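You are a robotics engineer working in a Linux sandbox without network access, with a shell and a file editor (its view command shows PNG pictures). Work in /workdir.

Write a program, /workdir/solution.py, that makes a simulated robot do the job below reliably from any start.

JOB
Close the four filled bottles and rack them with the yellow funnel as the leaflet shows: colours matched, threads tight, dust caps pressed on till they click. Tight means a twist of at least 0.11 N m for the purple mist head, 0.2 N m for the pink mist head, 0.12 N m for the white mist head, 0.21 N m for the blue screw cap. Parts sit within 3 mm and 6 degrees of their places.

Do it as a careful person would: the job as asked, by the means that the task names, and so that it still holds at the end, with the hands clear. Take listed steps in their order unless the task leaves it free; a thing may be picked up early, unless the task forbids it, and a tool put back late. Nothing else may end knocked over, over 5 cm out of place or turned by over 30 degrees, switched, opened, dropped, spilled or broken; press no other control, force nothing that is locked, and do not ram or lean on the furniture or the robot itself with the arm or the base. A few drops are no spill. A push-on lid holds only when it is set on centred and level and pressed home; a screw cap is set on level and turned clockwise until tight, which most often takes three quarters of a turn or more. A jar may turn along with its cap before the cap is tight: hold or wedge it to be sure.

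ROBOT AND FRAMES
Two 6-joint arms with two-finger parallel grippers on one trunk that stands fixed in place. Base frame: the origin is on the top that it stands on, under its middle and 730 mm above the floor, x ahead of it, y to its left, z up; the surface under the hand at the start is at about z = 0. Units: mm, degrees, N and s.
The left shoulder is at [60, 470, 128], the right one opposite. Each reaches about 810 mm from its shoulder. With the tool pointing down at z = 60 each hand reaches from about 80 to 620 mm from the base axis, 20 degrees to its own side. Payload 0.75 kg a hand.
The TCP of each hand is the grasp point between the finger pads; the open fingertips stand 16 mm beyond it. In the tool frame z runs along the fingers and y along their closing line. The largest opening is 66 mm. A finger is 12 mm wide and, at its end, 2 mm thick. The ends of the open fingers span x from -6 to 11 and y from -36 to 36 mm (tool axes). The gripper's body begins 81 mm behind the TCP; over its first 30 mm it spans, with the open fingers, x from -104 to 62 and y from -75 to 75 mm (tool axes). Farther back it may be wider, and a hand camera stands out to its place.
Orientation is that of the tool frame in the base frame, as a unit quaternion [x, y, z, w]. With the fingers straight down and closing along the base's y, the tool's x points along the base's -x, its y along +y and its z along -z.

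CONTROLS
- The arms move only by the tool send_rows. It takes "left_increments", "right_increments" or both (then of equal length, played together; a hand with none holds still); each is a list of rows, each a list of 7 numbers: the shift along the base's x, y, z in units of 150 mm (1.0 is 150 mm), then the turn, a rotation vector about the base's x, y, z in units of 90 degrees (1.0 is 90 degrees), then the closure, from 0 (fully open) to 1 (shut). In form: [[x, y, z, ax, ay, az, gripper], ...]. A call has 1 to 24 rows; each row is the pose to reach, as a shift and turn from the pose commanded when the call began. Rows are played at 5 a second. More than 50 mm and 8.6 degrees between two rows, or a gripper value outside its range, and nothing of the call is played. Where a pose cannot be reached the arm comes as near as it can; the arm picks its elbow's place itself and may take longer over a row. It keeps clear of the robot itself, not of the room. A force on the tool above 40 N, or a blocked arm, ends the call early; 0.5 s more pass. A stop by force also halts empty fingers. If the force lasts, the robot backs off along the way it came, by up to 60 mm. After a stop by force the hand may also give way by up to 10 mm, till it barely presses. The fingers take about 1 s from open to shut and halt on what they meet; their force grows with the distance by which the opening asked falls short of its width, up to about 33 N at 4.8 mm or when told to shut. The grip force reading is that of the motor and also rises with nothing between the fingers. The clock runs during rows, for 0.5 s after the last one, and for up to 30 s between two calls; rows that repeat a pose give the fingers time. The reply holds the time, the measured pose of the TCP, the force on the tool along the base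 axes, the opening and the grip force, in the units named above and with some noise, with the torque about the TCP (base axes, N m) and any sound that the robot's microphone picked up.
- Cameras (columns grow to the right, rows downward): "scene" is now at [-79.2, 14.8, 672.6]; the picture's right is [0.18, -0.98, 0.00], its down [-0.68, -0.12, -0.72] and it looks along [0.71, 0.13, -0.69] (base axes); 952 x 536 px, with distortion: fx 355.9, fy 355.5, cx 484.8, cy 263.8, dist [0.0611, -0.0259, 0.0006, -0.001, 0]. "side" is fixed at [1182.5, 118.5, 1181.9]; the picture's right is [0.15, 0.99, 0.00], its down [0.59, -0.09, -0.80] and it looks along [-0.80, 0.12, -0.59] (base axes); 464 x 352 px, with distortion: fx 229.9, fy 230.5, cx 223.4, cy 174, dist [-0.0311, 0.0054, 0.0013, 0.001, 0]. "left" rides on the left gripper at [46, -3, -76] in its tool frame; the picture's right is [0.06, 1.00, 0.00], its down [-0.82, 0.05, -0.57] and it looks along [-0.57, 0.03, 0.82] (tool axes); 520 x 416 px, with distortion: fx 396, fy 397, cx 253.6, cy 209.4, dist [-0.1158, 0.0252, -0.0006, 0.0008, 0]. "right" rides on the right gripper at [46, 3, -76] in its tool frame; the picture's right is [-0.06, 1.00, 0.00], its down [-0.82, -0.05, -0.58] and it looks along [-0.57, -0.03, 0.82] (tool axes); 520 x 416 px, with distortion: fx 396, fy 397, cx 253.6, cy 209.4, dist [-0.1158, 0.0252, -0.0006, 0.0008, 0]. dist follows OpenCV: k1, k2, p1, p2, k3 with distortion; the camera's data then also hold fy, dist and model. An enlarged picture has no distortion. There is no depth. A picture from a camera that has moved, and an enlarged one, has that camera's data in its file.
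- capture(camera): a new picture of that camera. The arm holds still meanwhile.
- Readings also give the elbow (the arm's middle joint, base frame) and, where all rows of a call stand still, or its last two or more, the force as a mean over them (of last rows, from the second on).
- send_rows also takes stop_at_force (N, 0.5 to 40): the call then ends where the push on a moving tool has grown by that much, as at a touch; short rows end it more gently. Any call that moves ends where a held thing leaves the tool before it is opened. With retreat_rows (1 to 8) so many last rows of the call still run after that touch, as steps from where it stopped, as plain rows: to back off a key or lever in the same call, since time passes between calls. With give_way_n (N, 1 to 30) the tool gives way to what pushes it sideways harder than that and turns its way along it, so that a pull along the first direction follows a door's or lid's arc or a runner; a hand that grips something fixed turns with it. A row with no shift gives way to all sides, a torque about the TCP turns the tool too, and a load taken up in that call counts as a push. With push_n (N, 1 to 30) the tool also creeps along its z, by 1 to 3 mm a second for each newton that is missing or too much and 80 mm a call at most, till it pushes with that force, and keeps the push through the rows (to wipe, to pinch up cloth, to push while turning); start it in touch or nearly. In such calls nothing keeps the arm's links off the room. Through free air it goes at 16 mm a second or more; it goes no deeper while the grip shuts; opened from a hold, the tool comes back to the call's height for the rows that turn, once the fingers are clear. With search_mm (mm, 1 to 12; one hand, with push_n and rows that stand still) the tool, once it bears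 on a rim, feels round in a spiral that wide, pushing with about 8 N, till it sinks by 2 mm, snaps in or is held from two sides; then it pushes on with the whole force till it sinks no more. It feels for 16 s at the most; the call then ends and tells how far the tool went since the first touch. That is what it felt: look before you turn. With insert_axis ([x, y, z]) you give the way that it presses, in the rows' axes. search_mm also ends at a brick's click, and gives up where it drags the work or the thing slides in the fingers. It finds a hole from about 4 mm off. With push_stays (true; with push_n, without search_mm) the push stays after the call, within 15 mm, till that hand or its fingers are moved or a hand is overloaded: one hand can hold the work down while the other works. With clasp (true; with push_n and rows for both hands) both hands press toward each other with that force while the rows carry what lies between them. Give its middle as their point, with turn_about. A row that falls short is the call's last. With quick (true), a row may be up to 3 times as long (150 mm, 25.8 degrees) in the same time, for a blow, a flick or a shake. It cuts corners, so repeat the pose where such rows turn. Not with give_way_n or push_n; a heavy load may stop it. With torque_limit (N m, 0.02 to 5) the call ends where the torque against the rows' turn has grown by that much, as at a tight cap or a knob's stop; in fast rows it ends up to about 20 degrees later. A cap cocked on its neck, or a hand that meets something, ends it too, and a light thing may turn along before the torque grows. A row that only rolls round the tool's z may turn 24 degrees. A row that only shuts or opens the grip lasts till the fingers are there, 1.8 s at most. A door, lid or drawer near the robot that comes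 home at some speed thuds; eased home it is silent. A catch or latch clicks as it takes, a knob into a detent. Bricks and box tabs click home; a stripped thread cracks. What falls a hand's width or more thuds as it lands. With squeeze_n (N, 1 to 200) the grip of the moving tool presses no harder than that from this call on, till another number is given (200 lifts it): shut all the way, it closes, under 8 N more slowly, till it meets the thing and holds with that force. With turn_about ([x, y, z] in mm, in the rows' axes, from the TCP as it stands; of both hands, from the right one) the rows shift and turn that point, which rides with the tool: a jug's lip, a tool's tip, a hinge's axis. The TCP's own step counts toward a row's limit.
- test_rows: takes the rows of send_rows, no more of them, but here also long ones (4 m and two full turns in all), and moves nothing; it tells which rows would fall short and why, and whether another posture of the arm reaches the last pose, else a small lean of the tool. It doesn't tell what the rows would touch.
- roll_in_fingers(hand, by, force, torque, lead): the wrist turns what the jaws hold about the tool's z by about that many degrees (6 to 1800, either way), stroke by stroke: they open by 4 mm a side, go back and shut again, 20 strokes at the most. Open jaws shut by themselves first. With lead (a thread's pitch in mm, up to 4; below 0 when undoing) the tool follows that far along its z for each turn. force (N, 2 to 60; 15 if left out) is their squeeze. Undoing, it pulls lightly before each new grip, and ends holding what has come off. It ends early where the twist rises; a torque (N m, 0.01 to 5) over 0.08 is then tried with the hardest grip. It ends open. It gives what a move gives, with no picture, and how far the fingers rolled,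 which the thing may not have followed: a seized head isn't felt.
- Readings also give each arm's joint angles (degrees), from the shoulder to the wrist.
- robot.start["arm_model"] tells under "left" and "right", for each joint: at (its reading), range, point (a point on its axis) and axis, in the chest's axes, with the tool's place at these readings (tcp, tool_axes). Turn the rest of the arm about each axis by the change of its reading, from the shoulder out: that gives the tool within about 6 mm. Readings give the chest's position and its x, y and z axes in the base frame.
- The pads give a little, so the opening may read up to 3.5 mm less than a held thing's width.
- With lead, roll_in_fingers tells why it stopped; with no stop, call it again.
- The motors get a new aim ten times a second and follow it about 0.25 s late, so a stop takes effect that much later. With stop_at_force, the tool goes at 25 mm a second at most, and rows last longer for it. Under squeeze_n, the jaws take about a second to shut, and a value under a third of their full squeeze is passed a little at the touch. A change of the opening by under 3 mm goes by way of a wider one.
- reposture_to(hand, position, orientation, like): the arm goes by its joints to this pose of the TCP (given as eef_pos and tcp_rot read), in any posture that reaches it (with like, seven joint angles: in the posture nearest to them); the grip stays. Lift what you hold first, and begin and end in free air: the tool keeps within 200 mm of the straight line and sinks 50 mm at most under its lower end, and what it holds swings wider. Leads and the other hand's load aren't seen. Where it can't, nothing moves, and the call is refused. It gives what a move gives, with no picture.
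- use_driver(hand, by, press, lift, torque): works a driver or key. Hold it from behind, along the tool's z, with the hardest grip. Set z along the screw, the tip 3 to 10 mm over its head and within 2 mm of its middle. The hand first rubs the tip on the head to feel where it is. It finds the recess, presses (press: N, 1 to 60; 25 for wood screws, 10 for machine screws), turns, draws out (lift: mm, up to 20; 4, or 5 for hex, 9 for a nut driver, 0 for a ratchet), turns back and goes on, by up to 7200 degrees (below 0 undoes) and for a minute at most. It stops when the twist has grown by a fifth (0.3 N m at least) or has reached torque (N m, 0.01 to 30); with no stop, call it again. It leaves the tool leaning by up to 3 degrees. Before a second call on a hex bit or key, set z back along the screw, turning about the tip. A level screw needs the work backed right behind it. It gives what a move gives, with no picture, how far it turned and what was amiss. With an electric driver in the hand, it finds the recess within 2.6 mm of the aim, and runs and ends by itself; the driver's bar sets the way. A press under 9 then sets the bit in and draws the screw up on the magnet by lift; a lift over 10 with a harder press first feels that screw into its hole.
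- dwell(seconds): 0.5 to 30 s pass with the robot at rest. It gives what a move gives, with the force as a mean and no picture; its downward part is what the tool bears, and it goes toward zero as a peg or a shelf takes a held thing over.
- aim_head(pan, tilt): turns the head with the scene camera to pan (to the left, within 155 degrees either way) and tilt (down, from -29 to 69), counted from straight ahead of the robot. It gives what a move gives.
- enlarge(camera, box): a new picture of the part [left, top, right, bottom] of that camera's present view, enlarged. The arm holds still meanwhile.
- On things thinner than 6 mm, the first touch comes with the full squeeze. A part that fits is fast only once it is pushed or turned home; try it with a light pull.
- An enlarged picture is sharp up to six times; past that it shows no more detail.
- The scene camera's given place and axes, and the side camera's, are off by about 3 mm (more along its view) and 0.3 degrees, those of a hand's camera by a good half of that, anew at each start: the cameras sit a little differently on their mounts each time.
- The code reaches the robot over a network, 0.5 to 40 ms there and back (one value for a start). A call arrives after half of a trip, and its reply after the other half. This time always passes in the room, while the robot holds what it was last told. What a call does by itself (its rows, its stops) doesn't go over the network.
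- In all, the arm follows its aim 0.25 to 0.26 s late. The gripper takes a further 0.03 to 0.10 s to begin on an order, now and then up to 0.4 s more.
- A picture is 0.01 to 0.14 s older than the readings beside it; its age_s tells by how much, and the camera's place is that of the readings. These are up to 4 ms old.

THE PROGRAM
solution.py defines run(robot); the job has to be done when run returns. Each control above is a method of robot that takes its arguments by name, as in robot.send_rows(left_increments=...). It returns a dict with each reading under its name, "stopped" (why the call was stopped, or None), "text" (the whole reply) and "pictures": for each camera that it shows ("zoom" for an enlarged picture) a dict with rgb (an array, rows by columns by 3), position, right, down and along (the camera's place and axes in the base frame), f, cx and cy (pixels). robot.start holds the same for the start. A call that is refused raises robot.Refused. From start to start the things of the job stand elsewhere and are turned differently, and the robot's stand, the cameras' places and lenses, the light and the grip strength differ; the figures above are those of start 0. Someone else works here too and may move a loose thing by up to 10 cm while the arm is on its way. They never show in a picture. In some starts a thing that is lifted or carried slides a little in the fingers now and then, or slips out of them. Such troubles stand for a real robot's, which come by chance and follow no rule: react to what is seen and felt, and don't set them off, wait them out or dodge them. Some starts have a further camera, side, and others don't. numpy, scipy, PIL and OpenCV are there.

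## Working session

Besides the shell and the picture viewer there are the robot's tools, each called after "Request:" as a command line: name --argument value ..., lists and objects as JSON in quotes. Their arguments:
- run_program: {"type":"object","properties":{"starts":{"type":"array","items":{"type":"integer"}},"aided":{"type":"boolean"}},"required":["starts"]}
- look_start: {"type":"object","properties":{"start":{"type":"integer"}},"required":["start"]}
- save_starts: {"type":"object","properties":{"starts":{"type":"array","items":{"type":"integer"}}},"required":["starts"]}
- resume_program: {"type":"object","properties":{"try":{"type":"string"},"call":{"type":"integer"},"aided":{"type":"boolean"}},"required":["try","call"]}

Start 0 reads:
t: 0.0
left_eef_pos: [349.9, 57.8, 239.3]
left_tcp_rot: [0.002, 1.0, 0.007, -0.004]
left_wrist_force: [-0.3, -0.4, 0.7]
left_torque: [-0.02, -0.03, 0.0]
left_finger_gap: 65.9
left_gripper_force: 0.1
left_joint angles: [54.9, 36.4, 0.0, 33.1, 0.0, 111.4, 54.7]
left_elbow: [189.9, 285.1, 334.5]
right_eef_pos: [342.5, -240.1, 265.7]
right_tcp_rot: [-0.001, 1.0, -0.003, -0.004]
right_wrist_force: [0.7, 0.1, 0.1]
right_torque: [0.03, -0.02, 0.01]
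right_finger_gap: 65.9
right_gripper_force: 0.1
right_joint angles: [39.2, 1.9, 0.0, 80.6, 0.0, 98.3, 39.0]
right_elbow: [113.3, -424.9, 428.4]
chest position: [-0.2, 0.1, 128.1]
chest axes: [[1.0, -0.0004, 0.0], [0.0004, 1.0, 0.0], [0.0, 0.0, 1.0]]
head pan, tilt: [10.4, 43.9]
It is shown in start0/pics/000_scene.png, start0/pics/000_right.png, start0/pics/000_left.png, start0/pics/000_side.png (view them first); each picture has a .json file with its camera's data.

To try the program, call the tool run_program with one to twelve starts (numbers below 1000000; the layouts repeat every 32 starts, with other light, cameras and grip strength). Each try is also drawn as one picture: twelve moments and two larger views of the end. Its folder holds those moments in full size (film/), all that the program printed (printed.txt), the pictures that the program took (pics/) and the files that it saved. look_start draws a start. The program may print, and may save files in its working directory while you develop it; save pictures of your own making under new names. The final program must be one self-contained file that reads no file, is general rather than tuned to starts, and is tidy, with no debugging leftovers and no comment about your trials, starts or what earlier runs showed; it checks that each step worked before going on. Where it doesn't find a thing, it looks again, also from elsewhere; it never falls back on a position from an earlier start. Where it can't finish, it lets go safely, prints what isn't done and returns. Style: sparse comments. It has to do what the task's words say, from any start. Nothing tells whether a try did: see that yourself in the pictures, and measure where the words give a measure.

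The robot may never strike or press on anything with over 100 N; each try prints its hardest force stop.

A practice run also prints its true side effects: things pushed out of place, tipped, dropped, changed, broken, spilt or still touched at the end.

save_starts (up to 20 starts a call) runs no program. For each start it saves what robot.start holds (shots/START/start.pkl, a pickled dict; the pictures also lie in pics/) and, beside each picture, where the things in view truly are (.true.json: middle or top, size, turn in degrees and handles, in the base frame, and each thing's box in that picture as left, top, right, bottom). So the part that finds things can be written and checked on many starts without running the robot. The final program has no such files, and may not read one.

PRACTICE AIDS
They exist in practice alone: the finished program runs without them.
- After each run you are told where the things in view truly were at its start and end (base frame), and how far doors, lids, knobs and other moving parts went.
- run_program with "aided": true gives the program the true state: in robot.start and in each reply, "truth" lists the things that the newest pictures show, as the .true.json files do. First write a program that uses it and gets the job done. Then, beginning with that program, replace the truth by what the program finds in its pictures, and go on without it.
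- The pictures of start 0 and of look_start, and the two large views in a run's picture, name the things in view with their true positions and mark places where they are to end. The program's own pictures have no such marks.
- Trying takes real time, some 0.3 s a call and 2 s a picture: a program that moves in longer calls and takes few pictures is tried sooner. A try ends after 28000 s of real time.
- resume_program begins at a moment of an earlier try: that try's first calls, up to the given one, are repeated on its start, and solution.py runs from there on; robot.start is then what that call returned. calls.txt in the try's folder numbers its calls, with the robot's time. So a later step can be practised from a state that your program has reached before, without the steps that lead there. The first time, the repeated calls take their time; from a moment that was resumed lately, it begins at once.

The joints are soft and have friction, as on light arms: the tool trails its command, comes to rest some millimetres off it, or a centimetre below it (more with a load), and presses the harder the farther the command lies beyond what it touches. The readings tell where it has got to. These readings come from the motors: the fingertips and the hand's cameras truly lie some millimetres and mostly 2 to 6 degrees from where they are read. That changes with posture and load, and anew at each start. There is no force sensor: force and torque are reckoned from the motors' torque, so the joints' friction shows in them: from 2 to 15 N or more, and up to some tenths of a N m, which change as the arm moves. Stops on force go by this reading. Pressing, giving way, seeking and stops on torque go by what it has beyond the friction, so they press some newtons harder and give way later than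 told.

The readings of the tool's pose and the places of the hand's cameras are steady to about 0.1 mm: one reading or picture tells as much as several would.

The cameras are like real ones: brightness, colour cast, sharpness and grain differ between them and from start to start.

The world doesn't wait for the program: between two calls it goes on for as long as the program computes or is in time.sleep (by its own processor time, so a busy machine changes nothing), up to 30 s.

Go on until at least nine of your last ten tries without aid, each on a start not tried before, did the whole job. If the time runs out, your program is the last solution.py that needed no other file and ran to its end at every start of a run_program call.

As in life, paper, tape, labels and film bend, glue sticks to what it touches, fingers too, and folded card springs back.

```bash
cd /workdir; ls -laR . | head -50; nproc; free -g; python3 -c "import numpy, scipy, cv2, PIL; print(numpy.__version__, scipy.__version__, cv2.__version__, PIL.__version__)"; python3 --version
```

```text
.:
total 16
drwxr-xr-x  4 agent agent 4096 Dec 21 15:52 .
drwxr-xr-x 22 root  root  4096 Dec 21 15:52 ..
drwxr-xr-x  2 agent agent 4096 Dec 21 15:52 pics
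drwxr-xr-x  3 agent agent 4096 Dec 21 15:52 start0

./pics:
total 8
drwxr-xr-x 2 agent agent 4096 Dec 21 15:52 .
drwxr-xr-x 4 agent agent 4096 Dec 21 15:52 ..

./start0:
total 12
drwxr-xr-x 3 agent agent 4096 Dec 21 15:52 .
drwxr-xr-x 4 agent agent 4096 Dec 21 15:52 ..
drwxr-xr-x 2 agent agent 4096 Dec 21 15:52 pics

./start0/pics:
total 1396
drwxr-xr-x 2 agent agent   4096 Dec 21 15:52 .
drwxr-xr-x 3 agent agent   4096 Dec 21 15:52 ..
-rw-r--r-- 1 agent agent    271 Jan  1  1970 000_left.json
-rw-r--r-- 1 agent agent 267571 Jan  1  1970 000_left.png
-rw-r--r-- 1 agent agent    276 Jan  1  1970 000_right.json
-rw-r--r-- 1 agent agent 273125 Jan  1  1970 000_right.png
-rw-r--r-- 1 agent agent    272 Jan  1  1970 000_scene.json
-rw-r--r-- 1 agent agent 642736 Jan  1  1970 000_scene.png
-rw-r--r-- 1 agent agent    271 Jan  1  1970 000_side.json
-rw-r--r-- 1 agent agent 216837 Jan  1  1970 000_side.png
2
               total        used        free      shared  buff/cache   available
Mem:               3           0           3           0           0           3
Swap:              0           0           0
2.3.5 1.16.1 4.12.0 12.3.0
Python 3.13.15
```

View /workdir/start0/pics/000_scene.png

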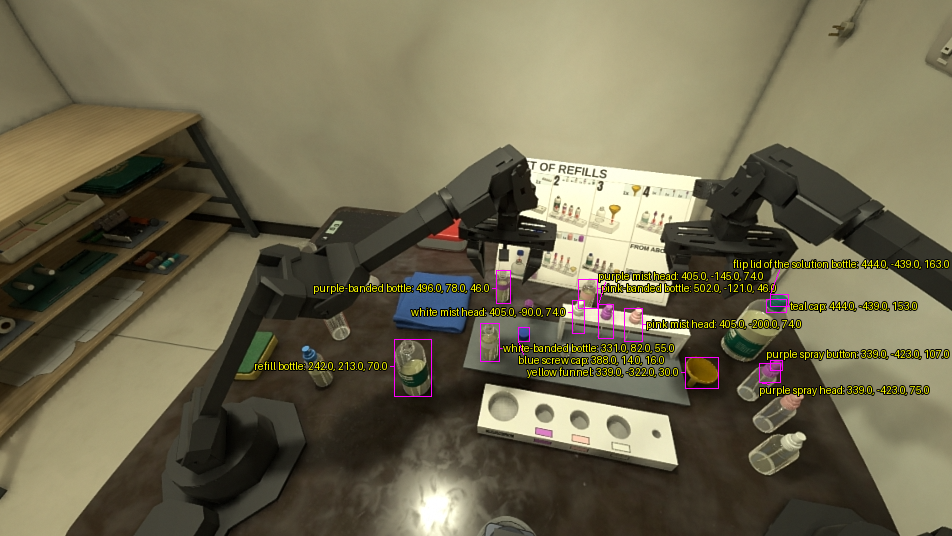

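View /workdir/start0/pics/000_right.png

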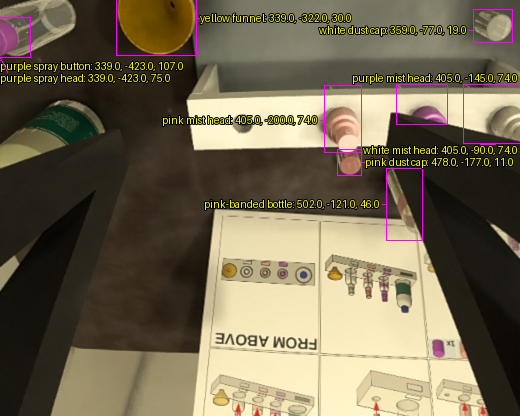

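View /workdir/start0/pics/000_left.png

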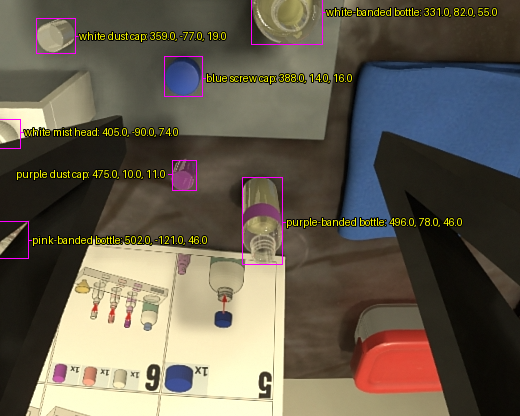

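View /workdir/start0/pics/000_side.png

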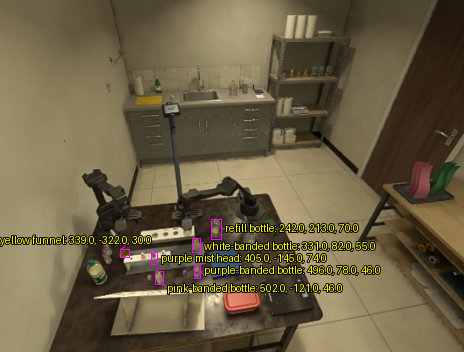

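Request:
save_starts --starts '[0,1,2,3,4,5,6,7,8,9,10,11,12,13,14,15]'

```text
shots/0: start.pkl, pics/000_scene.true.json, pics/000_right.true.json, pics/000_left.true.json, pics/000_side.true.json
shots/1: start.pkl, pics/000_scene.true.json, pics/000_right.true.json, pics/000_left.true.json, pics/000_side.true.json
shots/2: start.pkl, pics/000_scene.true.json, pics/000_right.true.json, pics/000_left.true.json, pics/000_side.true.json
shots/3: start.pkl, pics/000_scene.true.json, pics/000_right.true.json, pics/000_left.true.json, pics/000_side.true.json
shots/4: start.pkl, pics/000_scene.true.json, pics/000_right.true.json, pics/000_left.true.json, pics/000_side.true.json
shots/5: start.pkl, pics/000_scene.true.json, pics/000_right.true.json, pics/000_left.true.json, pics/000_side.true.json
shots/6: start.pkl, pics/000_scene.true.json, pics/000_right.true.json, pics/000_left.true.json, pics/000_side.true.json
shots/7: start.pkl, pics/000_scene.true.json, pics/000_right.true.json, pics/000_left.true.json, pics/000_side.true.json
shots/8: start.pkl, pics/000_scene.true.json, pics/000_right.true.json, pics/000_left.true.json, pics/000_side.true.json
shots/9: start.pkl, pics/000_scene.true.json, pics/000_right.true.json, pics/000_left.true.json, pics/000_side.true.json
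shots/10: start.pkl, pics/000_scene.true.json, pics/000_right.true.json, pics/000_left.true.json, pics/000_side.true.json
shots/11: start.pkl, pics/000_scene.true.json, pics/000_right.true.json, pics/000_left.true.json, pics/000_side.true.json
shots/12: start.pkl, pics/000_scene.true.json, pics/000_right.true.json, pics/000_left.true.json, pics/000_side.true.json
shots/13: start.pkl, pics/000_scene.true.json, pics/000_right.true.json, pics/000_left.true.json, pics/000_side.true.json
shots/14: start.pkl, pics/000_scene.true.json, pics/000_right.true.json, pics/000_left.true.json, pics/000_side.true.json
shots/15: start.pkl, pics/000_scene.true.json, pics/000_right.true.json, pics/000_left.true.json, pics/000_side.true.json
```

```bash
cd /workdir; cat start0/pics/*.json; ls -R shots | head -40
```

```text
{"position": [304.2, 53.9, 315.4], "right": [-0.055, 0.9984, 0.0141], "down": [0.8226, 0.0372, 0.5674], "along": [0.566, 0.0428, -0.8233], "f": 396.0, "cx": 253.6, "cy": 209.4, "fy": 397.0, "dist": [-0.1158, 0.0252, -0.0006, 0.0008, 0], "model": "radial", "age_s": 0.029}{"position": [296.6, -236.8, 342.4], "right": [0.0597, 0.9982, -0.0078], "down": [0.822, -0.0447, 0.5678], "along": [0.5664, -0.0403, -0.8232], "f": 396.0, "cx": 253.6, "cy": 209.4, "fy": 397.0, "dist": [-0.1158, 0.0252, -0.0006, 0.0008, 0], "model": "radial", "age_s": 0.045}{"position": [-79.2, 14.8, 672.6], "right": [0.1793, -0.9838, 0.0], "down": [-0.6823, -0.1243, -0.7204], "along": [0.7087, 0.1291, -0.6936], "f": 355.9, "cx": 484.8, "cy": 263.8, "fy": 355.5, "dist": [0.0611, -0.0259, 0.0006, -0.001, 0], "model": "radial", "age_s": 0.041}{"position": [1182.5, 118.5, 1181.9], "right": [0.1466, 0.9892, 0.0], "down": [0.5886, -0.0873, -0.8037], "along": [-0.795, 0.1179, -0.595], "f": 229.9, "cx": 223.4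, "cy": 174.0, "fy": 230.5, "dist": [-0.0311, 0.0054, 0.0013, 0.001, 0], "model": "radial", "age_s": 0.108}shots:
0
1
10
11
12
13
14
15
2
3
4
5
6
7
8
9

shots/0:
pics
start.pkl

shots/0/pics:
000_left.json
000_left.png
000_left.true.json
000_right.json
000_right.png
000_right.true.json
000_scene.json
000_scene.png
000_scene.true.json
000_side.json
000_side.png
000_side.true.json

shots/1:
pics
start.pkl
```

Request:
save_starts --starts '[16,17,18,19,20,21,22,23,24,25,26,27,28,29,30,31]'

```text
shots/16: start.pkl, pics/000_scene.true.json, pics/000_right.true.json, pics/000_left.true.json, pics/000_side.true.json
shots/17: start.pkl, pics/000_scene.true.json, pics/000_right.true.json, pics/000_left.true.json, pics/000_side.true.json
shots/18: start.pkl, pics/000_scene.true.json, pics/000_right.true.json, pics/000_left.true.json, pics/000_side.true.json
shots/19: start.pkl, pics/000_scene.true.json, pics/000_right.true.json, pics/000_left.true.json, pics/000_side.true.json
shots/20: start.pkl, pics/000_scene.true.json, pics/000_right.true.json, pics/000_left.true.json, pics/000_side.true.json
shots/21: start.pkl, pics/000_scene.true.json, pics/000_right.true.json, pics/000_left.true.json, pics/000_side.true.json
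shots/22: start.pkl, pics/000_scene.true.json, pics/000_right.true.json, pics/000_left.true.json, pics/000_side.true.json
shots/23: start.pkl, pics/000_scene.true.json, pics/000_right.true.json, pics/000_left.true.json, pics/000_side.true.json
shots/24: start.pkl, pics/000_scene.true.json, pics/000_right.true.json, pics/000_left.true.json, pics/000_side.true.json
shots/25: start.pkl, pics/000_scene.true.json, pics/000_right.true.json, pics/000_left.true.json, pics/000_side.true.json
shots/26: start.pkl, pics/000_scene.true.json, pics/000_right.true.json, pics/000_left.true.json, pics/000_side.true.json
shots/27: start.pkl, pics/000_scene.true.json, pics/000_right.true.json, pics/000_left.true.json, pics/000_side.true.json
shots/28: start.pkl, pics/000_scene.true.json, pics/000_right.true.json, pics/000_left.true.json, pics/000_side.true.json
shots/29: start.pkl, pics/000_scene.true.json, pics/000_right.true.json, pics/000_left.true.json, pics/000_side.true.json
shots/30: start.pkl, pics/000_scene.true.json, pics/000_right.true.json, pics/000_left.true.json, pics/000_side.true.json
shots/31: start.pkl, pics/000_scene.true.json, pics/000_right.true.json, pics/000_left.true.json, pics/000_side.true.json
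```

```bash
cd /workdir; cat shots/0/pics/000_scene.true.json; echo; python3 -c "
import pickle
d=pickle.load(open('shots/0/start.pkl','rb'))
for k,v in d.items():
    if k=='pictures':
        for c,p in v.items(): print(c,{a:(b if a!='rgb' else b.shape) for a,b in p.items()})
    else: print(k,v)
"
```

```text
{"time_s": 0.0, "things": [{"name": "yellow funnel", "centre": [339.0, -322.0, 30.0], "size": [52.0, 52.0, 60.0], "yaw": -82.0, "tilt": 0, "foot_top_z": [0.0, 60.0], "box": [685, 357, 718, 388]}, {"name": "purple-banded bottle", "centre": [496.0, 78.0, 46.0], "size": [32.0, 32.0, 92.0], "yaw": -45.0, "tilt": 0, "foot_top_z": [0.0, 93.0], "box": [496, 270, 510, 303]}, {"name": "pink-banded bottle", "centre": [502.0, -121.0, 46.0], "size": [32.0, 32.0, 92.0], "yaw": -4.0, "tilt": 0, "foot_top_z": [0.0, 93.0], "box": [578, 279, 597, 308]}, {"name": "white-banded bottle", "centre": [331.0, 82.0, 55.0], "size": [38.0, 38.0, 94.0], "yaw": -112.0, "tilt": 0, "foot_top_z": [8.0, 103.0], "box": [480, 323, 499, 361]}, {"name": "refill bottle", "centre": [242.0, 213.0, 70.0], "size": [54.0, 54.0, 140.0], "yaw": -116.0, "tilt": 0, "foot_top_z": [0.0, 140.0], "box": [394, 339, 431, 396]}, {"name": "purple mist head", "centre": [405.0, -145.0, 74.0], "size": [21.0, 21.0, 105.0], "yaw": -90.0, "tilt": 0, "foot_top_z": [22.0, 127.0], "box": [598, 304, 613, 338]}, {"name": "purple dust cap", "centre": [475.0, 10.0, 11.0], "size": [19.0, 19.0, 22.0], "yaw": -102.0, "tilt": 0, "foot_top_z": [0.0, 23.0]}, {"name": "pink mist head", "centre": [405.0, -200.0, 74.0], "size": [21.0, 21.0, 105.0], "yaw": -90.0, "tilt": 0, "foot_top_z": [22.0, 127.0], "box": [624, 308, 642, 341]}, {"name": "pink dust cap", "centre": [478.0, -177.0, 11.0], "size": [19.0, 19.0, 22.0], "yaw": 31.0, "tilt":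 0, "foot_top_z": [0.0, 23.0]}, {"name": "white mist head", "centre": [405.0, -90.0, 74.0], "size": [21.0, 21.0, 105.0], "yaw": -90.0, "tilt": 0, "foot_top_z": [22.0, 127.0], "box": [572, 300, 584, 333]}, {"name": "white dust cap", "centre": [359.0, -77.0, 19.0], "size": [19.0, 19.0, 22.0], "yaw": 100.0, "tilt": 0, "foot_top_z": [8.0, 31.0]}, {"name": "blue screw cap", "centre": [388.0, 14.0, 16.0], "size": [26.0, 26.0, 15.0], "yaw": -16.0, "tilt": 0, "foot_top_z": [8.0, 23.0], "box": [518, 327, 529, 341]}, {"name": "purple spray button", "centre": [339.0, -423.0, 107.0], "handles": [[339.0, -423.0, 113.0]], "moves": "slides", "axis": [0.0, 0.0, -1.0], "now": -0.0, "shut_open": [0.0, 5.0], "box": [770, 360, 782, 370]}, {"name": "flip lid of the solution bottle", "centre": [444.0, -439.0, 163.0], "handles": [[449.0, -426.0, 160.0]], "moves": "turns", "axis": [0.94, -0.34, 0.0], "pivot": [440.0, -451.0, 158.0], "now": -0.0, "shut_open": [0.0, 150.0], "box": [770, 294, 788, 306]}, {"name": "teal cap", "centre": [444.0, -439.0, 153.0], "size": [26.0, 26.0, 20.0], "yaw": 160.0, "tilt": 0, "foot_top_z": [143.0, 163.0], "box": [766, 299, 786, 312]}, {"name": "purple spray head", "centre": [339.0, -423.0, 75.0], "size": [21.0, 21.0, 51.0], "yaw": -30.0, "tilt": 0, "foot_top_z": [50.0, 101.0], "box": [759, 363, 780, 382]}]}
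stopped None
text t: 0.0
left_eef_pos: [349.9, 57.8, 239.3]
left_tcp_rot: [0.002, 1.0, 0.007, -0.004]
left_wrist_force: [-0.3, -0.4, 0.7]
left_torque: [-0.02, -0.03, 0.0]
left_finger_gap: 65.9
left_gripper_force: 0.1
left_joint angles: [54.9, 36.4, 0.0, 33.1, 0.0, 111.4, 54.7]
left_elbow: [189.9, 285.1, 334.5]
right_eef_pos: [342.5, -240.1, 265.7]
right_tcp_rot: [-0.001, 1.0, -0.003, -0.004]
right_wrist_force: [0.7, 0.1, 0.1]
right_torque: [0.03, -0.02, 0.01]
right_finger_gap: 65.9
right_gripper_force: 0.1
right_joint angles: [39.2, 1.9, 0.0, 80.6, 0.0, 98.3, 39.0]
right_elbow: [113.3, -424.9, 428.4]
chest position: [-0.2, 0.1, 128.1]
chest axes: [[1.0, -0.0004, 0.0], [0.0004, 1.0, 0.0], [0.0, 0.0, 1.0]]
head pan, tilt: [10.4, 43.9]
t 0.0
left_eef_pos [349.9, 57.8, 239.3]
left_tcp_rot [0.002, 1.0, 0.007, -0.004]
left_wrist_force [-0.3, -0.4, 0.7]
left_torque [-0.02, -0.03, 0.0]
left_finger_gap 65.9
left_gripper_force 0.1
left_joint angles [54.9, 36.4, 0.0, 33.1, 0.0, 111.4, 54.7]
left_elbow [189.9, 285.1, 334.5]
right_eef_pos [342.5, -240.1, 265.7]
right_tcp_rot [-0.001, 1.0, -0.003, -0.004]
right_wrist_force [0.7, 0.1, 0.1]
right_torque [0.03, -0.02, 0.01]
right_finger_gap 65.9
right_gripper_force 0.1
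right_joint angles [39.2, 1.9, 0.0, 80.6, 0.0, 98.3, 39.0]
right_elbow [113.3, -424.9, 428.4]
chest position [-0.2, 0.1, 128.1]
chest axes [[1.0, -0.0004, 0.0], [0.0004, 1.0, 0.0], [0.0, 0.0, 1.0]]
head pan, tilt [10.4, 43.9]
scene {'position': array([-79.2,  14.8, 672.6]), 'right': array([ 0.1793, -0.9838,  0.    ]), 'down': array([-0.6823, -0.1243, -0.7204]), 'along': array([ 0.7087,  0.1291, -0.6936]), 'f': 355.9, 'cx': 484.8, 'cy': 263.8, 'fy': 355.5, 'dist': array([ 0.0611, -0.0259,  0.0006, -0.001 ,  0.    ]), 'model': 'radial', 'age_s': 0.041, 'rgb': (536, 952, 3)}
right {'position': array([ 296.6, -236.8,  342.4]), 'right': array([ 0.0597,  0.9982, -0.0078]), 'down': array([ 0.822 , -0.0447,  0.5678]), 'along': array([ 0.5664, -0.0403, -0.8232]), 'f': 396.0, 'cx': 253.6, 'cy': 209.4, 'fy': 397.0, 'dist': array([-0.1158,  0.0252, -0.0006,  0.0008,  0.    ]), 'model': 'radial', 'age_s': 0.045, 'rgb': (416, 520, 3)}
left {'position': array([304.2,  53.9, 315.4]), 'right': array([-0.055 ,  0.9984,  0.0141]), 'down': array([0.8226, 0.0372, 0.5674]), 'along': array([ 0.566 ,  0.0428, -0.8233]), 'f': 396.0, 'cx': 253.6, 'cy': 209.4, 'fy': 397.0, 'dist': array([-0.1158,  0.0252, -0.0006,  0.0008,  0.    ]), 'model': 'radial', 'age_s': 0.029, 'rgb': (416, 520, 3)}
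side {'position': array([1182.5,  118.5, 1181.9]), 'right': array([0.1466, 0.9892, 0.    ]), 'down': array([ 0.5886, -0.0873, -0.8037]), 'along': array([-0.795 ,  0.1179, -0.595 ]), 'f': 229.9, 'cx': 223.4, 'cy': 174.0, 'fy': 230.5, 'dist': array([-0.0311,  0.0054,  0.0013,  0.001 ,  0.    ]), 'model': 'radial', 'age_s': 0.108, 'rgb': (352, 464, 3)}
arm_model {'left': {'at': [54.88, 36.39, 0.0, 33.13, 0.0, 111.44, 54.7], 'range': [[-175.0, 175.0], [-104.0, 70.0], [0.0, 0.0], [2.0, 178.0], [-175.0, 175.0], [-105.0, 126.0], [-175.0, 175.0]], 'point': [[60.0, 470.0, -48.0], [60.0, 470.0, 0.0], [60.0, 470.0, 0.0], [190.0, 285.2, 206.2], [297.7, 131.9, 276.2], [351.6, 55.3, 311.2], [350.6, 56.7, 206.4]], 'axis': [[0.0, 0.0, -1.0], [0.818, 0.5753, 0.0], [0.0, 0.0, 0.0], [0.818, 0.5753, 0.0], [-0.5389, 0.7663, -0.3499], [0.818, 0.5752, 0.0], [0.0097, -0.0137, 0.9999]], 'slides': [False, False, False, False, False, False, False], 'tcp': [349.8, 58.0, 111.4], 'tool_axes': [[-1.0, 0.0023, 0.0089], [0.0024, 0.9999, 0.0137], [-0.0089, 0.0137, -0.9999]]}, 'right': {'at': [39.18, 1.87, 0.0, 80.56, 0.01, 98.26, 39.0], 'range': [[-175.0, 175.0], [-104.0, 70.0], [0.0, 0.0], [2.0, 178.0], [-175.0, 175.0], [-105.0, 126.0], [-175.0, 175.0]], 'point': [[60.0, -470.0, -48.0], [60.0, -470.0, 0.0], [60.0, -470.0, 0.0], [113.7, -426.2, 297.9], [267.4, -301.0, 324.3], [344.2, -238.4, 337.5], [343.3, -239.1, 232.7]], 'axis': [[0.0, 0.0, 1.0], [-0.6317, 0.7752, 0.0], [0.0, 0.0, 0.0], [-0.6317, 0.7752, 0.0], [0.7684, 0.6262, 0.1318], [-0.6317, 0.7752, 0.0002], [-0.0094, -0.0074, -0.9999]], 'slides': [False, False, False, False, False, False, False], 'tcp': [342.4, -239.9, 137.7], 'tool_axes': [[-1.0, -0.0023, 0.0086], [-0.0024, 1.0, -0.0074], [-0.0086, -0.0074, -0.9999]]}}
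```

```bash
cd /workdir; mkdir -p dev; cat > dev/mont.py <<'E'
import pickle,cv2,numpy as np,sys
for g in range(4):
    ims=[]
    for s in range(g*8,g*8+8):
        d=pickle.load(open(f'shots/{s}/start.pkl','rb'))
        im=d['pictures']['scene']['rgb'][:,:,::-1].copy()
        cv2.putText(im,str(s),(10,40),0,1.3,(0,0,255),3)
        ims.append(cv2.resize(im,(952,536)))
    M=np.vstack([np.hstack(ims[i:i+2]) for i in range(0,8,2)])
    cv2.imwrite(f'dev/m{g}.jpg',M,[1,88])
E
python3 dev/mont.py
python3 - <<'E'
import json,glob
for s in range(32):
    T={}
    for f in glob.glob(f'/workdir/shots/{s}/pics/*.true.json'):
        for t in json.load(open(f))['things']: T[t['name']]=t
    print(s, ' | '.join(f"{n[:14]} {[int(c) for c in t['centre']]}" for n,t in sorted(T.items()) if any(k in n for k in ['band','refill','funnel','mist','dust','screw'])))
E
```

```text
0 blue screw cap [388, 14, 16] | pink dust cap [478, -177, 11] | pink mist head [405, -200, 74] | pink-banded bo [502, -121, 46] | purple dust ca [475, 10, 11] | purple mist he [405, -145, 74] | purple-banded  [496, 78, 46] | refill bottle [242, 213, 70] | white dust cap [359, -77, 19] | white mist hea [405, -90, 74] | white-banded b [331, 82, 55] | yellow funnel [339, -322, 30]
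1 blue screw cap [351, -116, 16] | folded duster [449, 185, 11] | pink dust cap [348, -172, 19] | pink mist head [405, -250, 74] | pink-banded bo [161, 68, 46] | purple dust ca [274, -108, 10] | purple mist he [405, -195, 74] | purple-banded  [391, 21, 54] | refill bottle [475, -109, 70] | white dust cap [308, 1, 19] | white mist hea [405, -140, 74] | white-banded b [225, 180, 47] | yellow funnel [457, -219, 30]
2 blue screw cap [351, 23, 16] | pink dust cap [501, -164, 11] | pink mist head [393, -259, 74] | pink-banded bo [369, -93, 54] | purple dust ca [285, -118, 19] | purple mist he [392, -204, 74] | purple-banded  [488, -19, 46] | refill bottle [409, -16, 78] | white dust cap [463, -225, 11] | white mist hea [391, -149, 74] | white-banded b [229, 190, 47] | yellow funnel [283, -353, 38]
3 blue screw cap [239, 184, 8] | pink dust cap [495, -109, 11] | pink mist head [405, -200, 74] | pink-banded bo [498, 18, 46] | purple dust ca [393, -26, 19] | purple mist he [405, -145, 74] | purple-banded  [475, -317, 46] | refill bottle [391, 60, 78] | white dust cap [278, -66, 11] | white mist hea [405, -90, 74] | white-banded b [309, -183, 55] | yellow funnel [486, -174, 30]
4 blue screw cap [383, -44, 16] | pink dust cap [436, -8, 19] | pink mist head [405, -250, 74] | pink-banded bo [260, -29, 46] | purple dust ca [298, -322, 19] | purple mist he [405, -195, 74] | purple-banded  [479, -98, 46] | refill bottle [437, 54, 78] | white dust cap [333, -356, 19] | white mist hea [405, -140, 74] | white-banded b [169, 163, 47] | yellow funnel [476, -172, 30]
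5 blue screw cap [436, -359, 13] | pink mist head [405, -250, 74] | pink-banded bo [500, -81, 46] | purple dust ca [367, -267, 19] | purple mist he [405, -195, 74] | purple-banded  [476, 68, 46] | refill bottle [334, -170, 78] | white dust cap [333, -319, 19] | white mist hea [405, -140, 74] | white-banded b [306, 66, 55] | yellow funnel [479, -184, 30]
6 blue screw cap [454, -430, 8] | pink dust cap [270, -405, 10] | pink mist head [405, -300, 74] | pink-banded bo [486, -180, 46] | purple dust ca [326, -172, 19] | purple mist he [405, -245, 74] | purple-banded  [498, -335, 46] | refill bottle [495, -8, 70] | white dust cap [346, 0, 19] | white mist hea [405, -190, 74] | white-banded b [191, 56, 47] | yellow funnel [313, -423, 30]
7 blue screw cap [247, 73, 8] | pink mist head [405, -250, 74] | pink-banded bo [342, -201, 54] | purple dust ca [525, -199, 11] | purple mist he [405, -195, 74] | purple-banded  [260, -184, 45] | refill bottle [334, -104, 78] | white dust cap [311, -322, 19] | white mist hea [405, -140, 74] | white-banded b [469, -16, 47] | yellow funnel [468, -342, 30]
8 blue screw cap [465, -366, 8] | pink dust cap [273, -254, 10] | pink mist head [405, -250, 74] | pink-banded bo [480, -280, 46] | purple dust ca [277, -126, 11] | purple mist he [405, -195, 74] | purple-banded  [434, -18, 54] | refill bottle [194, 157, 70] | white dust cap [369, -168, 19] | white mist hea [405, -140, 74] | white-banded b [248, 79, 47] | yellow funnel [465, -171, 30]
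9 blue screw cap [487, 31, 8] | pink dust cap [239, -392, 11] | pink mist head [405, -250, 74] | pink-banded bo [260, -1, 46] | purple dust ca [493, -91, 11] | purple mist he [405, -195, 74] | purple-banded  [337, 2, 54] | refill bottle [401, 32, 78] | white dust cap [360, -91, 19] | white mist hea [405, -140, 74] | white-banded b [252, 169, 47] | yellow funnel [430, -402, 30]
10 blue screw cap [361, -355, 16] | pink dust cap [322, -214, 19] | pink mist head [405, -250, 74] | pink-banded bo [298, -60, 54] | purple dust ca [372, -307, 19] | purple mist he [405, -195, 74] | purple-banded  [500, 11, 46] | refill bottle [167, 113, 70] | white dust cap [267, -151, 10] | white mist hea [405, -140, 74] | white-banded b [494, -227, 47] | yellow funnel [471, -113, 30]
11 blue screw cap [487, -33, 8] | folded duster [449, 185, 11] | pink dust cap [330, -175, 19] | pink mist head [405, -250, 74] | pink-banded bo [261, -53, 44] | purple dust ca [409, 74, 19] | purple mist he [405, -195, 74] | purple-banded  [329, 35, 54] | refill bottle [495, -177, 70] | white dust cap [430, 18, 19] | white mist hea [405, -140, 74] | white-banded b [220, 120, 47] | yellow funnel [405, -315, 98]
12 blue screw cap [331, -109, 16] | pink mist head [405, -200, 74] | pink-banded bo [508, 55, 46] | purple dust ca [333, -337, 10] | purple mist he [405, -145, 74] | purple-banded  [509, 128, 46] | refill bottle [403, -5, 78] | white dust cap [524, -17, 11] | white mist hea [405, -90, 74] | white-banded b [261, 180, 47] | yellow funnel [461, -262, 30]
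13 blue screw cap [307, 115, 8] | pink dust cap [382, -418, 11] | pink mist head [405, -250, 74] | pink-banded bo [216, 89, 46] | purple dust ca [370, -198, 19] | purple mist he [405, -195, 74] | purple-banded  [352, -30, 54] | refill bottle [468, -214, 70] | white dust cap [492, -46, 11] | white mist hea [405, -140, 74] | white-banded b [482, 69, 47] | yellow funnel [307, -285, 38]
14 blue screw cap [271, -27, 13] | pink mist head [405, -200, 74] | pink-banded bo [416, 20, 54] | purple dust ca [362, -237, 19] | purple mist he [405, -145, 74] | purple-banded  [488, 37, 46] | refill bottle [330, -169, 78] | white dust cap [280, 150, 10] | white mist hea [405, -90, 74] | white-banded b [382, -38, 55] | yellow funnel [418, -353, 30]
15 blue screw cap [515, 29, 8] | pink dust cap [304, 12, 19] | pink mist head [405, -250, 74] | pink-banded bo [436, -299, 54] | purple dust ca [379, -358, 19] | purple mist he [405, -195, 74] | purple-banded  [471, -213, 46] | refill bottle [389, -5, 78] | white dust cap [257, 120, 11] | white mist hea [405, -140, 74] | white-banded b [293, -184, 55] | yellow funnel [488, -45, 30]
16 blue screw cap [260, 112, 8] | pink mist head [405, -300, 74] | pink-banded bo [496, -160, 46] | purple mist he [405, -245, 74] | purple-banded  [495, -215, 46] | refill bottle [337, -15, 78] | white dust cap [368, -358, 19] | white mist hea [405, -190, 74] | white-banded b [239, 17, 47] | yellow funnel [380, -446, 30]
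17 blue screw cap [365, -244, 16] | pink mist head [405, -200, 74] | pink-banded bo [520, -113, 46] | purple dust ca [520, -213, 11] | purple mist he [405, -145, 74] | purple-banded  [313, 67, 54] | refill bottle [517, 15, 70] | white dust cap [353, -10, 19] | white mist hea [405, -90, 74] | white-banded b [242, 161, 47] | yellow funnel [341, -301, 38]
18 blue screw cap [281, -70, 12] | pink mist head [405, -250, 74] | pink-banded bo [256, 172, 46] | purple mist he [405, -195, 74] | purple-banded  [482, 62, 46] | refill bottle [490, -42, 70] | white mist hea [405, -140, 74] | white-banded b [478, -275, 47] | yellow funnel [329, -382, 30]
19 blue screw cap [492, -101, 8] | pink mist head [405, -250, 74] | pink-banded bo [506, -262, 46] | purple dust ca [496, -371, 11] | purple mist he [405, -195, 74] | purple-banded  [410, -21, 54] | refill bottle [503, -175, 70] | white dust cap [409, -384, 10] | white mist hea [405, -140, 74] | white-banded b [504, 63, 47] | yellow funnel [306, -291, 38]
20 blue screw cap [161, 109, 8] | pink dust cap [509, -323, 11] | pink mist head [405, -250, 74] | pink-banded bo [287, 187, 46] | purple dust ca [319, -116, 19] | purple mist he [405, -195, 74] | purple-banded  [507, -278, 46] | refill bottle [517, -45, 70] | white dust cap [291, 44, 19] | white mist hea [405, -140, 74] | white-banded b [407, -75, 55] | yellow funnel [498, -164, 30]
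21 blue screw cap [194, -350, 8] | pink dust cap [296, -161, 19] | pink mist head [405, -250, 74] | pink-banded bo [401, 65, 54] | purple dust ca [356, -168, 19] | purple mist he [405, -195, 74] | purple-banded  [234, 187, 46] | refill bottle [401, -6, 78] | white dust cap [383, -383, 11] | white mist hea [405, -140, 74] | white-banded b [319, 13, 55] | yellow funnel [463, -301, 30]
22 blue screw cap [317, -372, 12] | pink dust cap [320, -18, 19] | pink mist head [405, -250, 74] | pink-banded bo [503, 71, 46] | purple mist he [405, -195, 74] | purple-banded  [497, -274, 46] | refill bottle [338, -94, 78] | white dust cap [511, 6, 11] | white mist hea [405, -140, 74] | white-banded b [162, 152, 47] | yellow funnel [504, -154, 30]
23 blue screw cap [448, -153, 13] | pink dust cap [497, -376, 11] | pink mist head [405, -250, 74] | pink-banded bo [358, -120, 54] | purple dust ca [275, -138, 11] | purple mist he [405, -195, 74] | purple-banded  [391, -390, 46] | refill bottle [431, 38, 78] | white dust cap [520, -184, 11] | white mist hea [405, -140, 74] | white-banded b [463, -49, 47] | yellow funnel [493, -260, 30]
24 blue screw cap [352, -40, 16] | pink mist head [405, -250, 74] | pink-banded bo [505, -136, 46] | purple mist he [405, -195, 74] | purple-banded  [497, 3, 46] | refill bottle [368, 48, 78] | white mist hea [405, -140, 74] | white-banded b [184, 72, 47] | yellow funnel [461, -355, 30]
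25 blue screw cap [493, -356, 8] | pink dust cap [500, -284, 11] | pink mist head [405, -250, 74] | pink-banded bo [332, 14, 54] | purple dust ca [308, -161, 19] | purple mist he [405, -195, 74] | purple-banded  [483, -155, 46] | refill bottle [507, 56, 70] | white mist hea [405, -140, 74] | white-banded b [164, 155, 47] | yellow funnel [341, -389, 30]
26 blue screw cap [280, -359, 12] | pink dust cap [353, -436, 11] | pink mist head [405, -300, 74] | pink-banded bo [384, -140, 54] | purple dust ca [434, -11, 19] | purple mist he [405, -245, 74] | purple-banded  [481, -203, 46] | refill bottle [484, -77, 70] | white dust cap [356, -265, 19] | white mist hea [405, -190, 74] | white-banded b [325, -50, 55] | yellow funnel [442, -452, 30]
27 blue screw cap [316, -355, 16] | pink dust cap [387, -384, 11] | pink mist head [405, -250, 74] | pink-banded bo [298, -260, 54] | purple mist he [405, -195, 74] | purple-banded  [260, -156, 44] | refill bottle [373, 58, 78] | white dust cap [260, 143, 11] | white mist hea [405, -140, 74] | white-banded b [302, 45, 55] | yellow funnel [454, -351, 30]
28 blue screw cap [483, -47, 8] | pink dust cap [424, -389, 11] | pink mist head [405, -250, 74] | pink-banded bo [496, 27, 46] | purple dust ca [293, -156, 19] | purple mist he [405, -195, 74] | purple-banded  [482, -236, 46] | refill bottle [416, 32, 78] | white dust cap [484, -175, 11] | white mist hea [405, -140, 74] | white-banded b [298, 134, 47] | yellow funnel [320, -368, 30]
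29 blue screw cap [392, -135, 16] | pink dust cap [494, -372, 11] | pink mist head [405, -300, 74] | pink-banded bo [183, 57, 46] | purple dust ca [337, -53, 19] | purple mist he [405, -245, 74] | purple-banded  [251, 139, 46] | refill bottle [492, -290, 70] | white mist hea [405, -190, 74] | white-banded b [313, -215, 55] | yellow funnel [320, -387, 38]
30 blue screw cap [235, 114, 8] | pink dust cap [350, -214, 19] | pink mist head [405, -250, 74] | pink-banded bo [180, 122, 46] | purple mist he [405, -195, 74] | purple-banded  [494, -174, 46] | refill bottle [367, 7, 78] | white mist hea [405, -140, 74] | white-banded b [499, 39, 47] | yellow funnel [498, -261, 30]
31 blue screw cap [507, -4, 8] | pink dust cap [425, -408, 11] | pink mist head [405, -250, 74] | pink-banded bo [190, 147, 46] | purple dust ca [355, -213, 19] | purple mist he [405, -195, 74] | purple-banded  [489, -339, 46] | refill bottle [411, -53, 78] | white dust cap [388, -373, 10] | white mist hea [405, -140, 74] | white-banded b [262, -4, 48] | yellow funnel [469, -152, 30]
```

View /workdir/dev/m0.jpg

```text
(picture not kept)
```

View /workdir/dev/m1.jpg

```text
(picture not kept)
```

```bash
cd /workdir; python3 - <<'E'
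import json,glob,pickle
for s in range(32):
    T={}
    for f in glob.glob(f'/workdir/shots/{s}/pics/*.true.json'):
        for t in json.load(open(f))['things']: T[t['name']]=t
    d=pickle.load(open(f'shots/{s}/start.pkl','rb'))
    print(s, list(d['pictures']), d['left_eef_pos'], d['right_eef_pos'], d['head pan, tilt'], d['pictures']['scene']['position'])
    for n,t in T.items():
        if t.get('tilt',0): print('    ',{k:v for k,v in t.items() if k!='box'})
E
cat > solution.py <<'E'
import numpy as np
def run(robot):
    r=robot.start
    print([t['name'] for t in r.get('truth',[])])
    r=robot.aim_head(pan=-15,tilt=35)
    print(r['text'])
    r=robot.capture(camera='scene')
    p=r['pictures']['scene']
    def px(X):
        d=np.array(X)-p['position']; z=d@p['along']
        return p['cx']+p['f']*(d@p['right'])/z, p['cy']+p['f']*(d@p['down'])/z
    for X,w,h in [((600,-170,130),130,100),((600,-90,190),50,45),((600,-250,190),50,45),((570,-90,70),50,45),((570,-250,70),50,45),((400,-220,90),80,60),((200,-150,30),120,60)]:
        u,v=px(X)
        r=robot.enlarge(camera='scene',box=[int(u-w),int(v-h),int(u+w),int(v+h)])
        print(r['text'], {k:(v if k!='rgb' else v.shape) for k,v in r['pictures']['zoom'].items()})
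E
```

```text
0 ['scene', 'right', 'left', 'side'] [349.9, 57.8, 239.3] [342.5, -240.1, 265.7] [10.4, 43.9] [-79.2  14.8 672.6]
1 ['scene', 'right', 'left', 'side'] [345.9, 77.6, 239.5] [297.3, -193.0, 292.2] [8.7, 61.9] [-96.2   9.8 649.4]
     {'name': 'purple dust cap', 'centre': [274.0, -108.0, 10.0], 'size': [19.0, 19.0, 22.0], 'yaw': -42.0, 'tilt': 90, 'foot_top_z': [-3.0, 23.0]}
2 ['scene', 'right', 'left', 'side'] [396.6, 469.8, 237.3] [418.7, -368.6, 242.0] [-23.6, 63.8] [-103.   -24.8  647.3]
3 ['scene', 'right', 'left', 'side'] [289.6, 26.0, 265.6] [292.5, -299.1, 324.9] [-1.4, 53.0] [-85.9  -1.8 660.2]
4 ['scene', 'right', 'left', 'side'] [288.8, 32.6, 260.9] [309.5, -282.4, 274.9] [-0.7, 61.7] [-95.3  -0.7 649.6]
     {'name': 'pink-banded bottle', 'centre': [260.0, -29.0, 46.0], 'size': [32.0, 32.0, 92.0], 'yaw': -16.0, 'tilt': 33, 'foot_top_z': [-3.0, 95.0]}
5 ['scene', 'right', 'left', 'side'] [397.2, 470.5, 293.5] [322.3, -267.2, 299.2] [-4.8, 51.5] [-84.6  -6.3 662.2]
     {'name': 'blue screw cap', 'centre': [436.0, -359.0, 13.0], 'size': [26.0, 26.0, 15.0], 'yaw': -175.0, 'tilt': 30, 'foot_top_z': [-3.0, 28.0]}
6 ['scene', 'right', 'left', 'side'] [396.8, 469.5, 261.6] [340.6, -467.4, 265.6] [-10.5, 50.1] [-84.4 -14.  663.9]
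     {'name': 'pink dust cap', 'centre': [270.0, -405.0, 10.0], 'size': [19.0, 19.0, 22.0], 'yaw': 90.0, 'tilt': 90, 'foot_top_z': [-3.0, 23.0]}
7 ['scene', 'right', 'left', 'side'] [288.6, 29.7, 239.9] [312.7, -279.0, 338.7] [-15.6, 52.7] [-88.3 -20.  660.6]
     {'name': 'purple-banded bottle', 'centre': [260.0, -184.0, 45.0], 'size': [32.0, 32.0, 92.0], 'yaw': 16.0, 'tilt': 34, 'foot_top_z': [-3.0, 94.0]}
8 ['scene', 'right', 'left', 'side'] [286.2, 51.7, 274.4] [280.9, -216.0, 309.5] [10.9, 55.4] [-89.7  13.7 657.1]
     {'name': 'pink dust cap', 'centre': [273.0, -254.0, 10.0], 'size': [19.0, 19.0, 22.0], 'yaw': -61.0, 'tilt': 89, 'foot_top_z': [-4.0, 23.0]}
9 ['scene', 'right', 'left', 'side'] [290.2, 7.2, 239.0] [311.9, -321.7, 282.5] [-0.6, 48.4] [-81.6  -0.8 666.3]
     {'name': 'pink-banded bottle', 'centre': [260.0, -1.0, 46.0], 'size': [32.0, 32.0, 92.0], 'yaw': -91.0, 'tilt': 32, 'foot_top_z': [-3.0, 95.0]}
10 ['scene', 'right', 'left', 'side'] [395.7, 470.8, 204.7] [255.1, -332.1, 340.6] [-19.7, 50.8] [-88.2 -25.8 663.1]
     {'name': 'white dust cap', 'centre': [267.0, -151.0, 10.0], 'size': [19.0, 19.0, 22.0], 'yaw': -88.0, 'tilt': 89, 'foot_top_z': [0.0, 19.0]}
11 ['scene', 'right', 'left', 'side'] [288.9, 28.3, 245.3] [279.3, -218.5, 318.5] [-15.9, 52.1] [-87.9 -20.6 661.4]
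     {'name': 'pink-banded bottle', 'centre': [261.0, -53.0, 44.0], 'size': [32.0, 32.0, 92.0], 'yaw': -59.0, 'tilt': 39, 'foot_top_z': [-6.0, 94.0]}
12 ['scene', 'right', 'left', 'side'] [290.2, 6.9, 240.0] [381.8, -286.9, 241.5] [9.4, 45.4] [-80.1  13.2 670.5]
     {'name': 'purple dust cap', 'centre': [333.0, -337.0, 10.0], 'size': [19.0, 19.0, 22.0], 'yaw': 180.0, 'tilt': 89, 'foot_top_z': [-4.0, 23.0]}
13 ['scene', 'right', 'left', 'side'] [288.5, 27.9, 239.6] [343.3, -337.2, 308.8] [-24.5, 56.8] [-96.1 -29.1 655.3]
14 ['scene', 'right', 'left', 'side'] [300.3, 469.6, 314.7] [307.6, -344.0, 318.2] [-23.3, 51.3] [-90.4 -29.9 662.3]
     {'name': 'white dust cap', 'centre': [280.0, 150.0, 10.0], 'size': [19.0, 19.0, 22.0], 'yaw': 38.0, 'tilt': 90, 'foot_top_z': [-1.0, 21.0]}
     {'name': 'blue screw cap', 'centre': [271.0, -27.0, 13.0], 'size': [26.0, 26.0, 15.0], 'yaw': -97.0, 'tilt': 90, 'foot_top_z': [-6.0, 31.0]}
15 ['scene', 'right', 'left', 'side'] [397.3, 470.3, 306.3] [293.4, -298.0, 311.1] [-1.7, 63.2] [-97.1  -1.8 647.9]
     {'name': 'pink-banded bottle', 'centre': [436.0, -299.0, 54.0], 'size': [32.0, 32.0, 92.0], 'yaw': 113.0, 'tilt': 1, 'foot_top_z': [8.0, 101.0]}
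16 ['scene', 'right', 'left', 'side'] [397.3, 469.9, 306.5] [375.1, -402.5, 310.9] [-5.1, 46.1] [-79.9  -7.1 669.5]
17 ['scene', 'right', 'left', 'side'] [287.3, 41.4, 267.9] [352.9, -332.2, 242.6] [-12.1, 55.6] [-90.  -14.9 656.9]
18 ['scene', 'right', 'left', 'side'] [396.3, 468.8, 238.2] [394.8, -439.6, 242.2] [2.4, 41.9] [-76.3   3.5 675.6]
     {'name': 'blue screw cap', 'centre': [281.0, -70.0, 12.0], 'size': [26.0, 26.0, 15.0], 'yaw': -131.0, 'tilt': 25, 'foot_top_z': [-2.0, 27.0]}
19 ['scene', 'right', 'left', 'side'] [290.3, 14.9, 241.7] [338.0, -434.8, 284.5] [-0.3, 55.2] [-8.820e+01 -4.000e-01  6.573e+02]
     {'name': 'white dust cap', 'centre': [409.0, -384.0, 10.0], 'size': [19.0, 19.0, 22.0], 'yaw': 3.0, 'tilt': 90, 'foot_top_z': [-4.0, 23.0]}
20 ['scene', 'right', 'left', 'side'] [396.2, 469.2, 237.9] [331.7, -254.5, 242.5] [-3.3, 54.8] [-87.8  -4.2 657.9]
21 ['scene', 'right', 'left', 'side'] [395.7, 469.1, 204.7] [292.0, -300.7, 345.2] [-8.8, 52.7] [-86.5 -11.4 660.5]
22 ['scene', 'right', 'left', 'side'] [289.3, 21.2, 239.4] [397.1, -377.1, 272.5] [-16.8, 56.1] [-92.1 -20.5 656.2]
     {'name': 'blue screw cap', 'centre': [317.0, -372.0, 12.0], 'size': [26.0, 26.0, 15.0], 'yaw': -134.0, 'tilt': 21, 'foot_top_z': [-2.0, 25.0]}
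23 ['scene', 'right', 'left', 'side'] [290.2, 9.4, 238.9] [304.7, -326.3, 308.7] [-11.4, 48.3] [-83.1 -15.6 666.3]
     {'name': 'blue screw cap', 'centre': [448.0, -153.0, 13.0], 'size': [26.0, 26.0, 15.0], 'yaw': -80.0, 'tilt': 27, 'foot_top_z': [-1.0, 26.0]}
24 ['scene', 'right', 'left', 'side'] [396.7, 469.1, 268.4] [347.0, -374.6, 272.6] [-25.2, 50.7] [-91.  -32.5 663.2]
25 ['scene', 'right', 'left', 'side'] [396.1, 470.8, 264.5] [416.3, -393.9, 268.8] [2.2, 52.2] [-85.1   3.  661.3]
26 ['scene', 'right', 'left', 'side'] [300.2, 470.0, 320.0] [287.0, -405.7, 324.2] [-6.8, 53.6] [-87.   -8.7 659.4]
     {'name': 'blue screw cap', 'centre': [280.0, -359.0, 12.0], 'size': [26.0, 26.0, 15.0], 'yaw': 149.0, 'tilt': 23, 'foot_top_z': [-2.0, 26.0]}
27 ['scene', 'right', 'left', 'side'] [351.9, 43.3, 238.7] [411.4, -369.6, 242.2] [-24.2, 58.0] [-97.1 -28.2 654. ]
     {'name': 'purple-banded bottle', 'centre': [260.0, -156.0, 44.0], 'size': [32.0, 32.0, 92.0], 'yaw': 78.0, 'tilt': 39, 'foot_top_z': [-4.0, 92.0]}
28 ['scene', 'right', 'left', 'side'] [289.8, 19.3, 239.9] [356.6, -467.8, 331.7] [-18.5, 57.1] [-93.8 -22.2 655. ]
29 ['scene', 'right', 'left', 'side'] [396.4, 469.3, 266.7] [261.0, -408.3, 270.6] [-27.9, 52.7] [-94.2 -34.8 660.5]
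30 ['scene', 'right', 'left', 'side'] [397.1, 469.7, 270.5] [346.6, -438.8, 277.4] [-25.6, 58.7] [-98.6 -29.5 653.1]
31 ['scene', 'right', 'left', 'side'] [290.2, 11.1, 239.6] [371.4, -323.0, 242.4] [0.6, 57.3] [-90.3   0.7 654.8]
     {'name': 'white-banded bottle', 'centre': [262.0, -4.0, 48.0], 'size': [38.0, 38.0, 94.0], 'yaw': -78.0, 'tilt': 34, 'foot_top_z': [-4.0, 99.0]}
     {'name': 'white dust cap', 'centre': [388.0, -373.0, 10.0], 'size': [19.0, 19.0, 22.0], 'yaw': 179.0, 'tilt': 89, 'foot_top_z': [-4.0, 23.0]}
```

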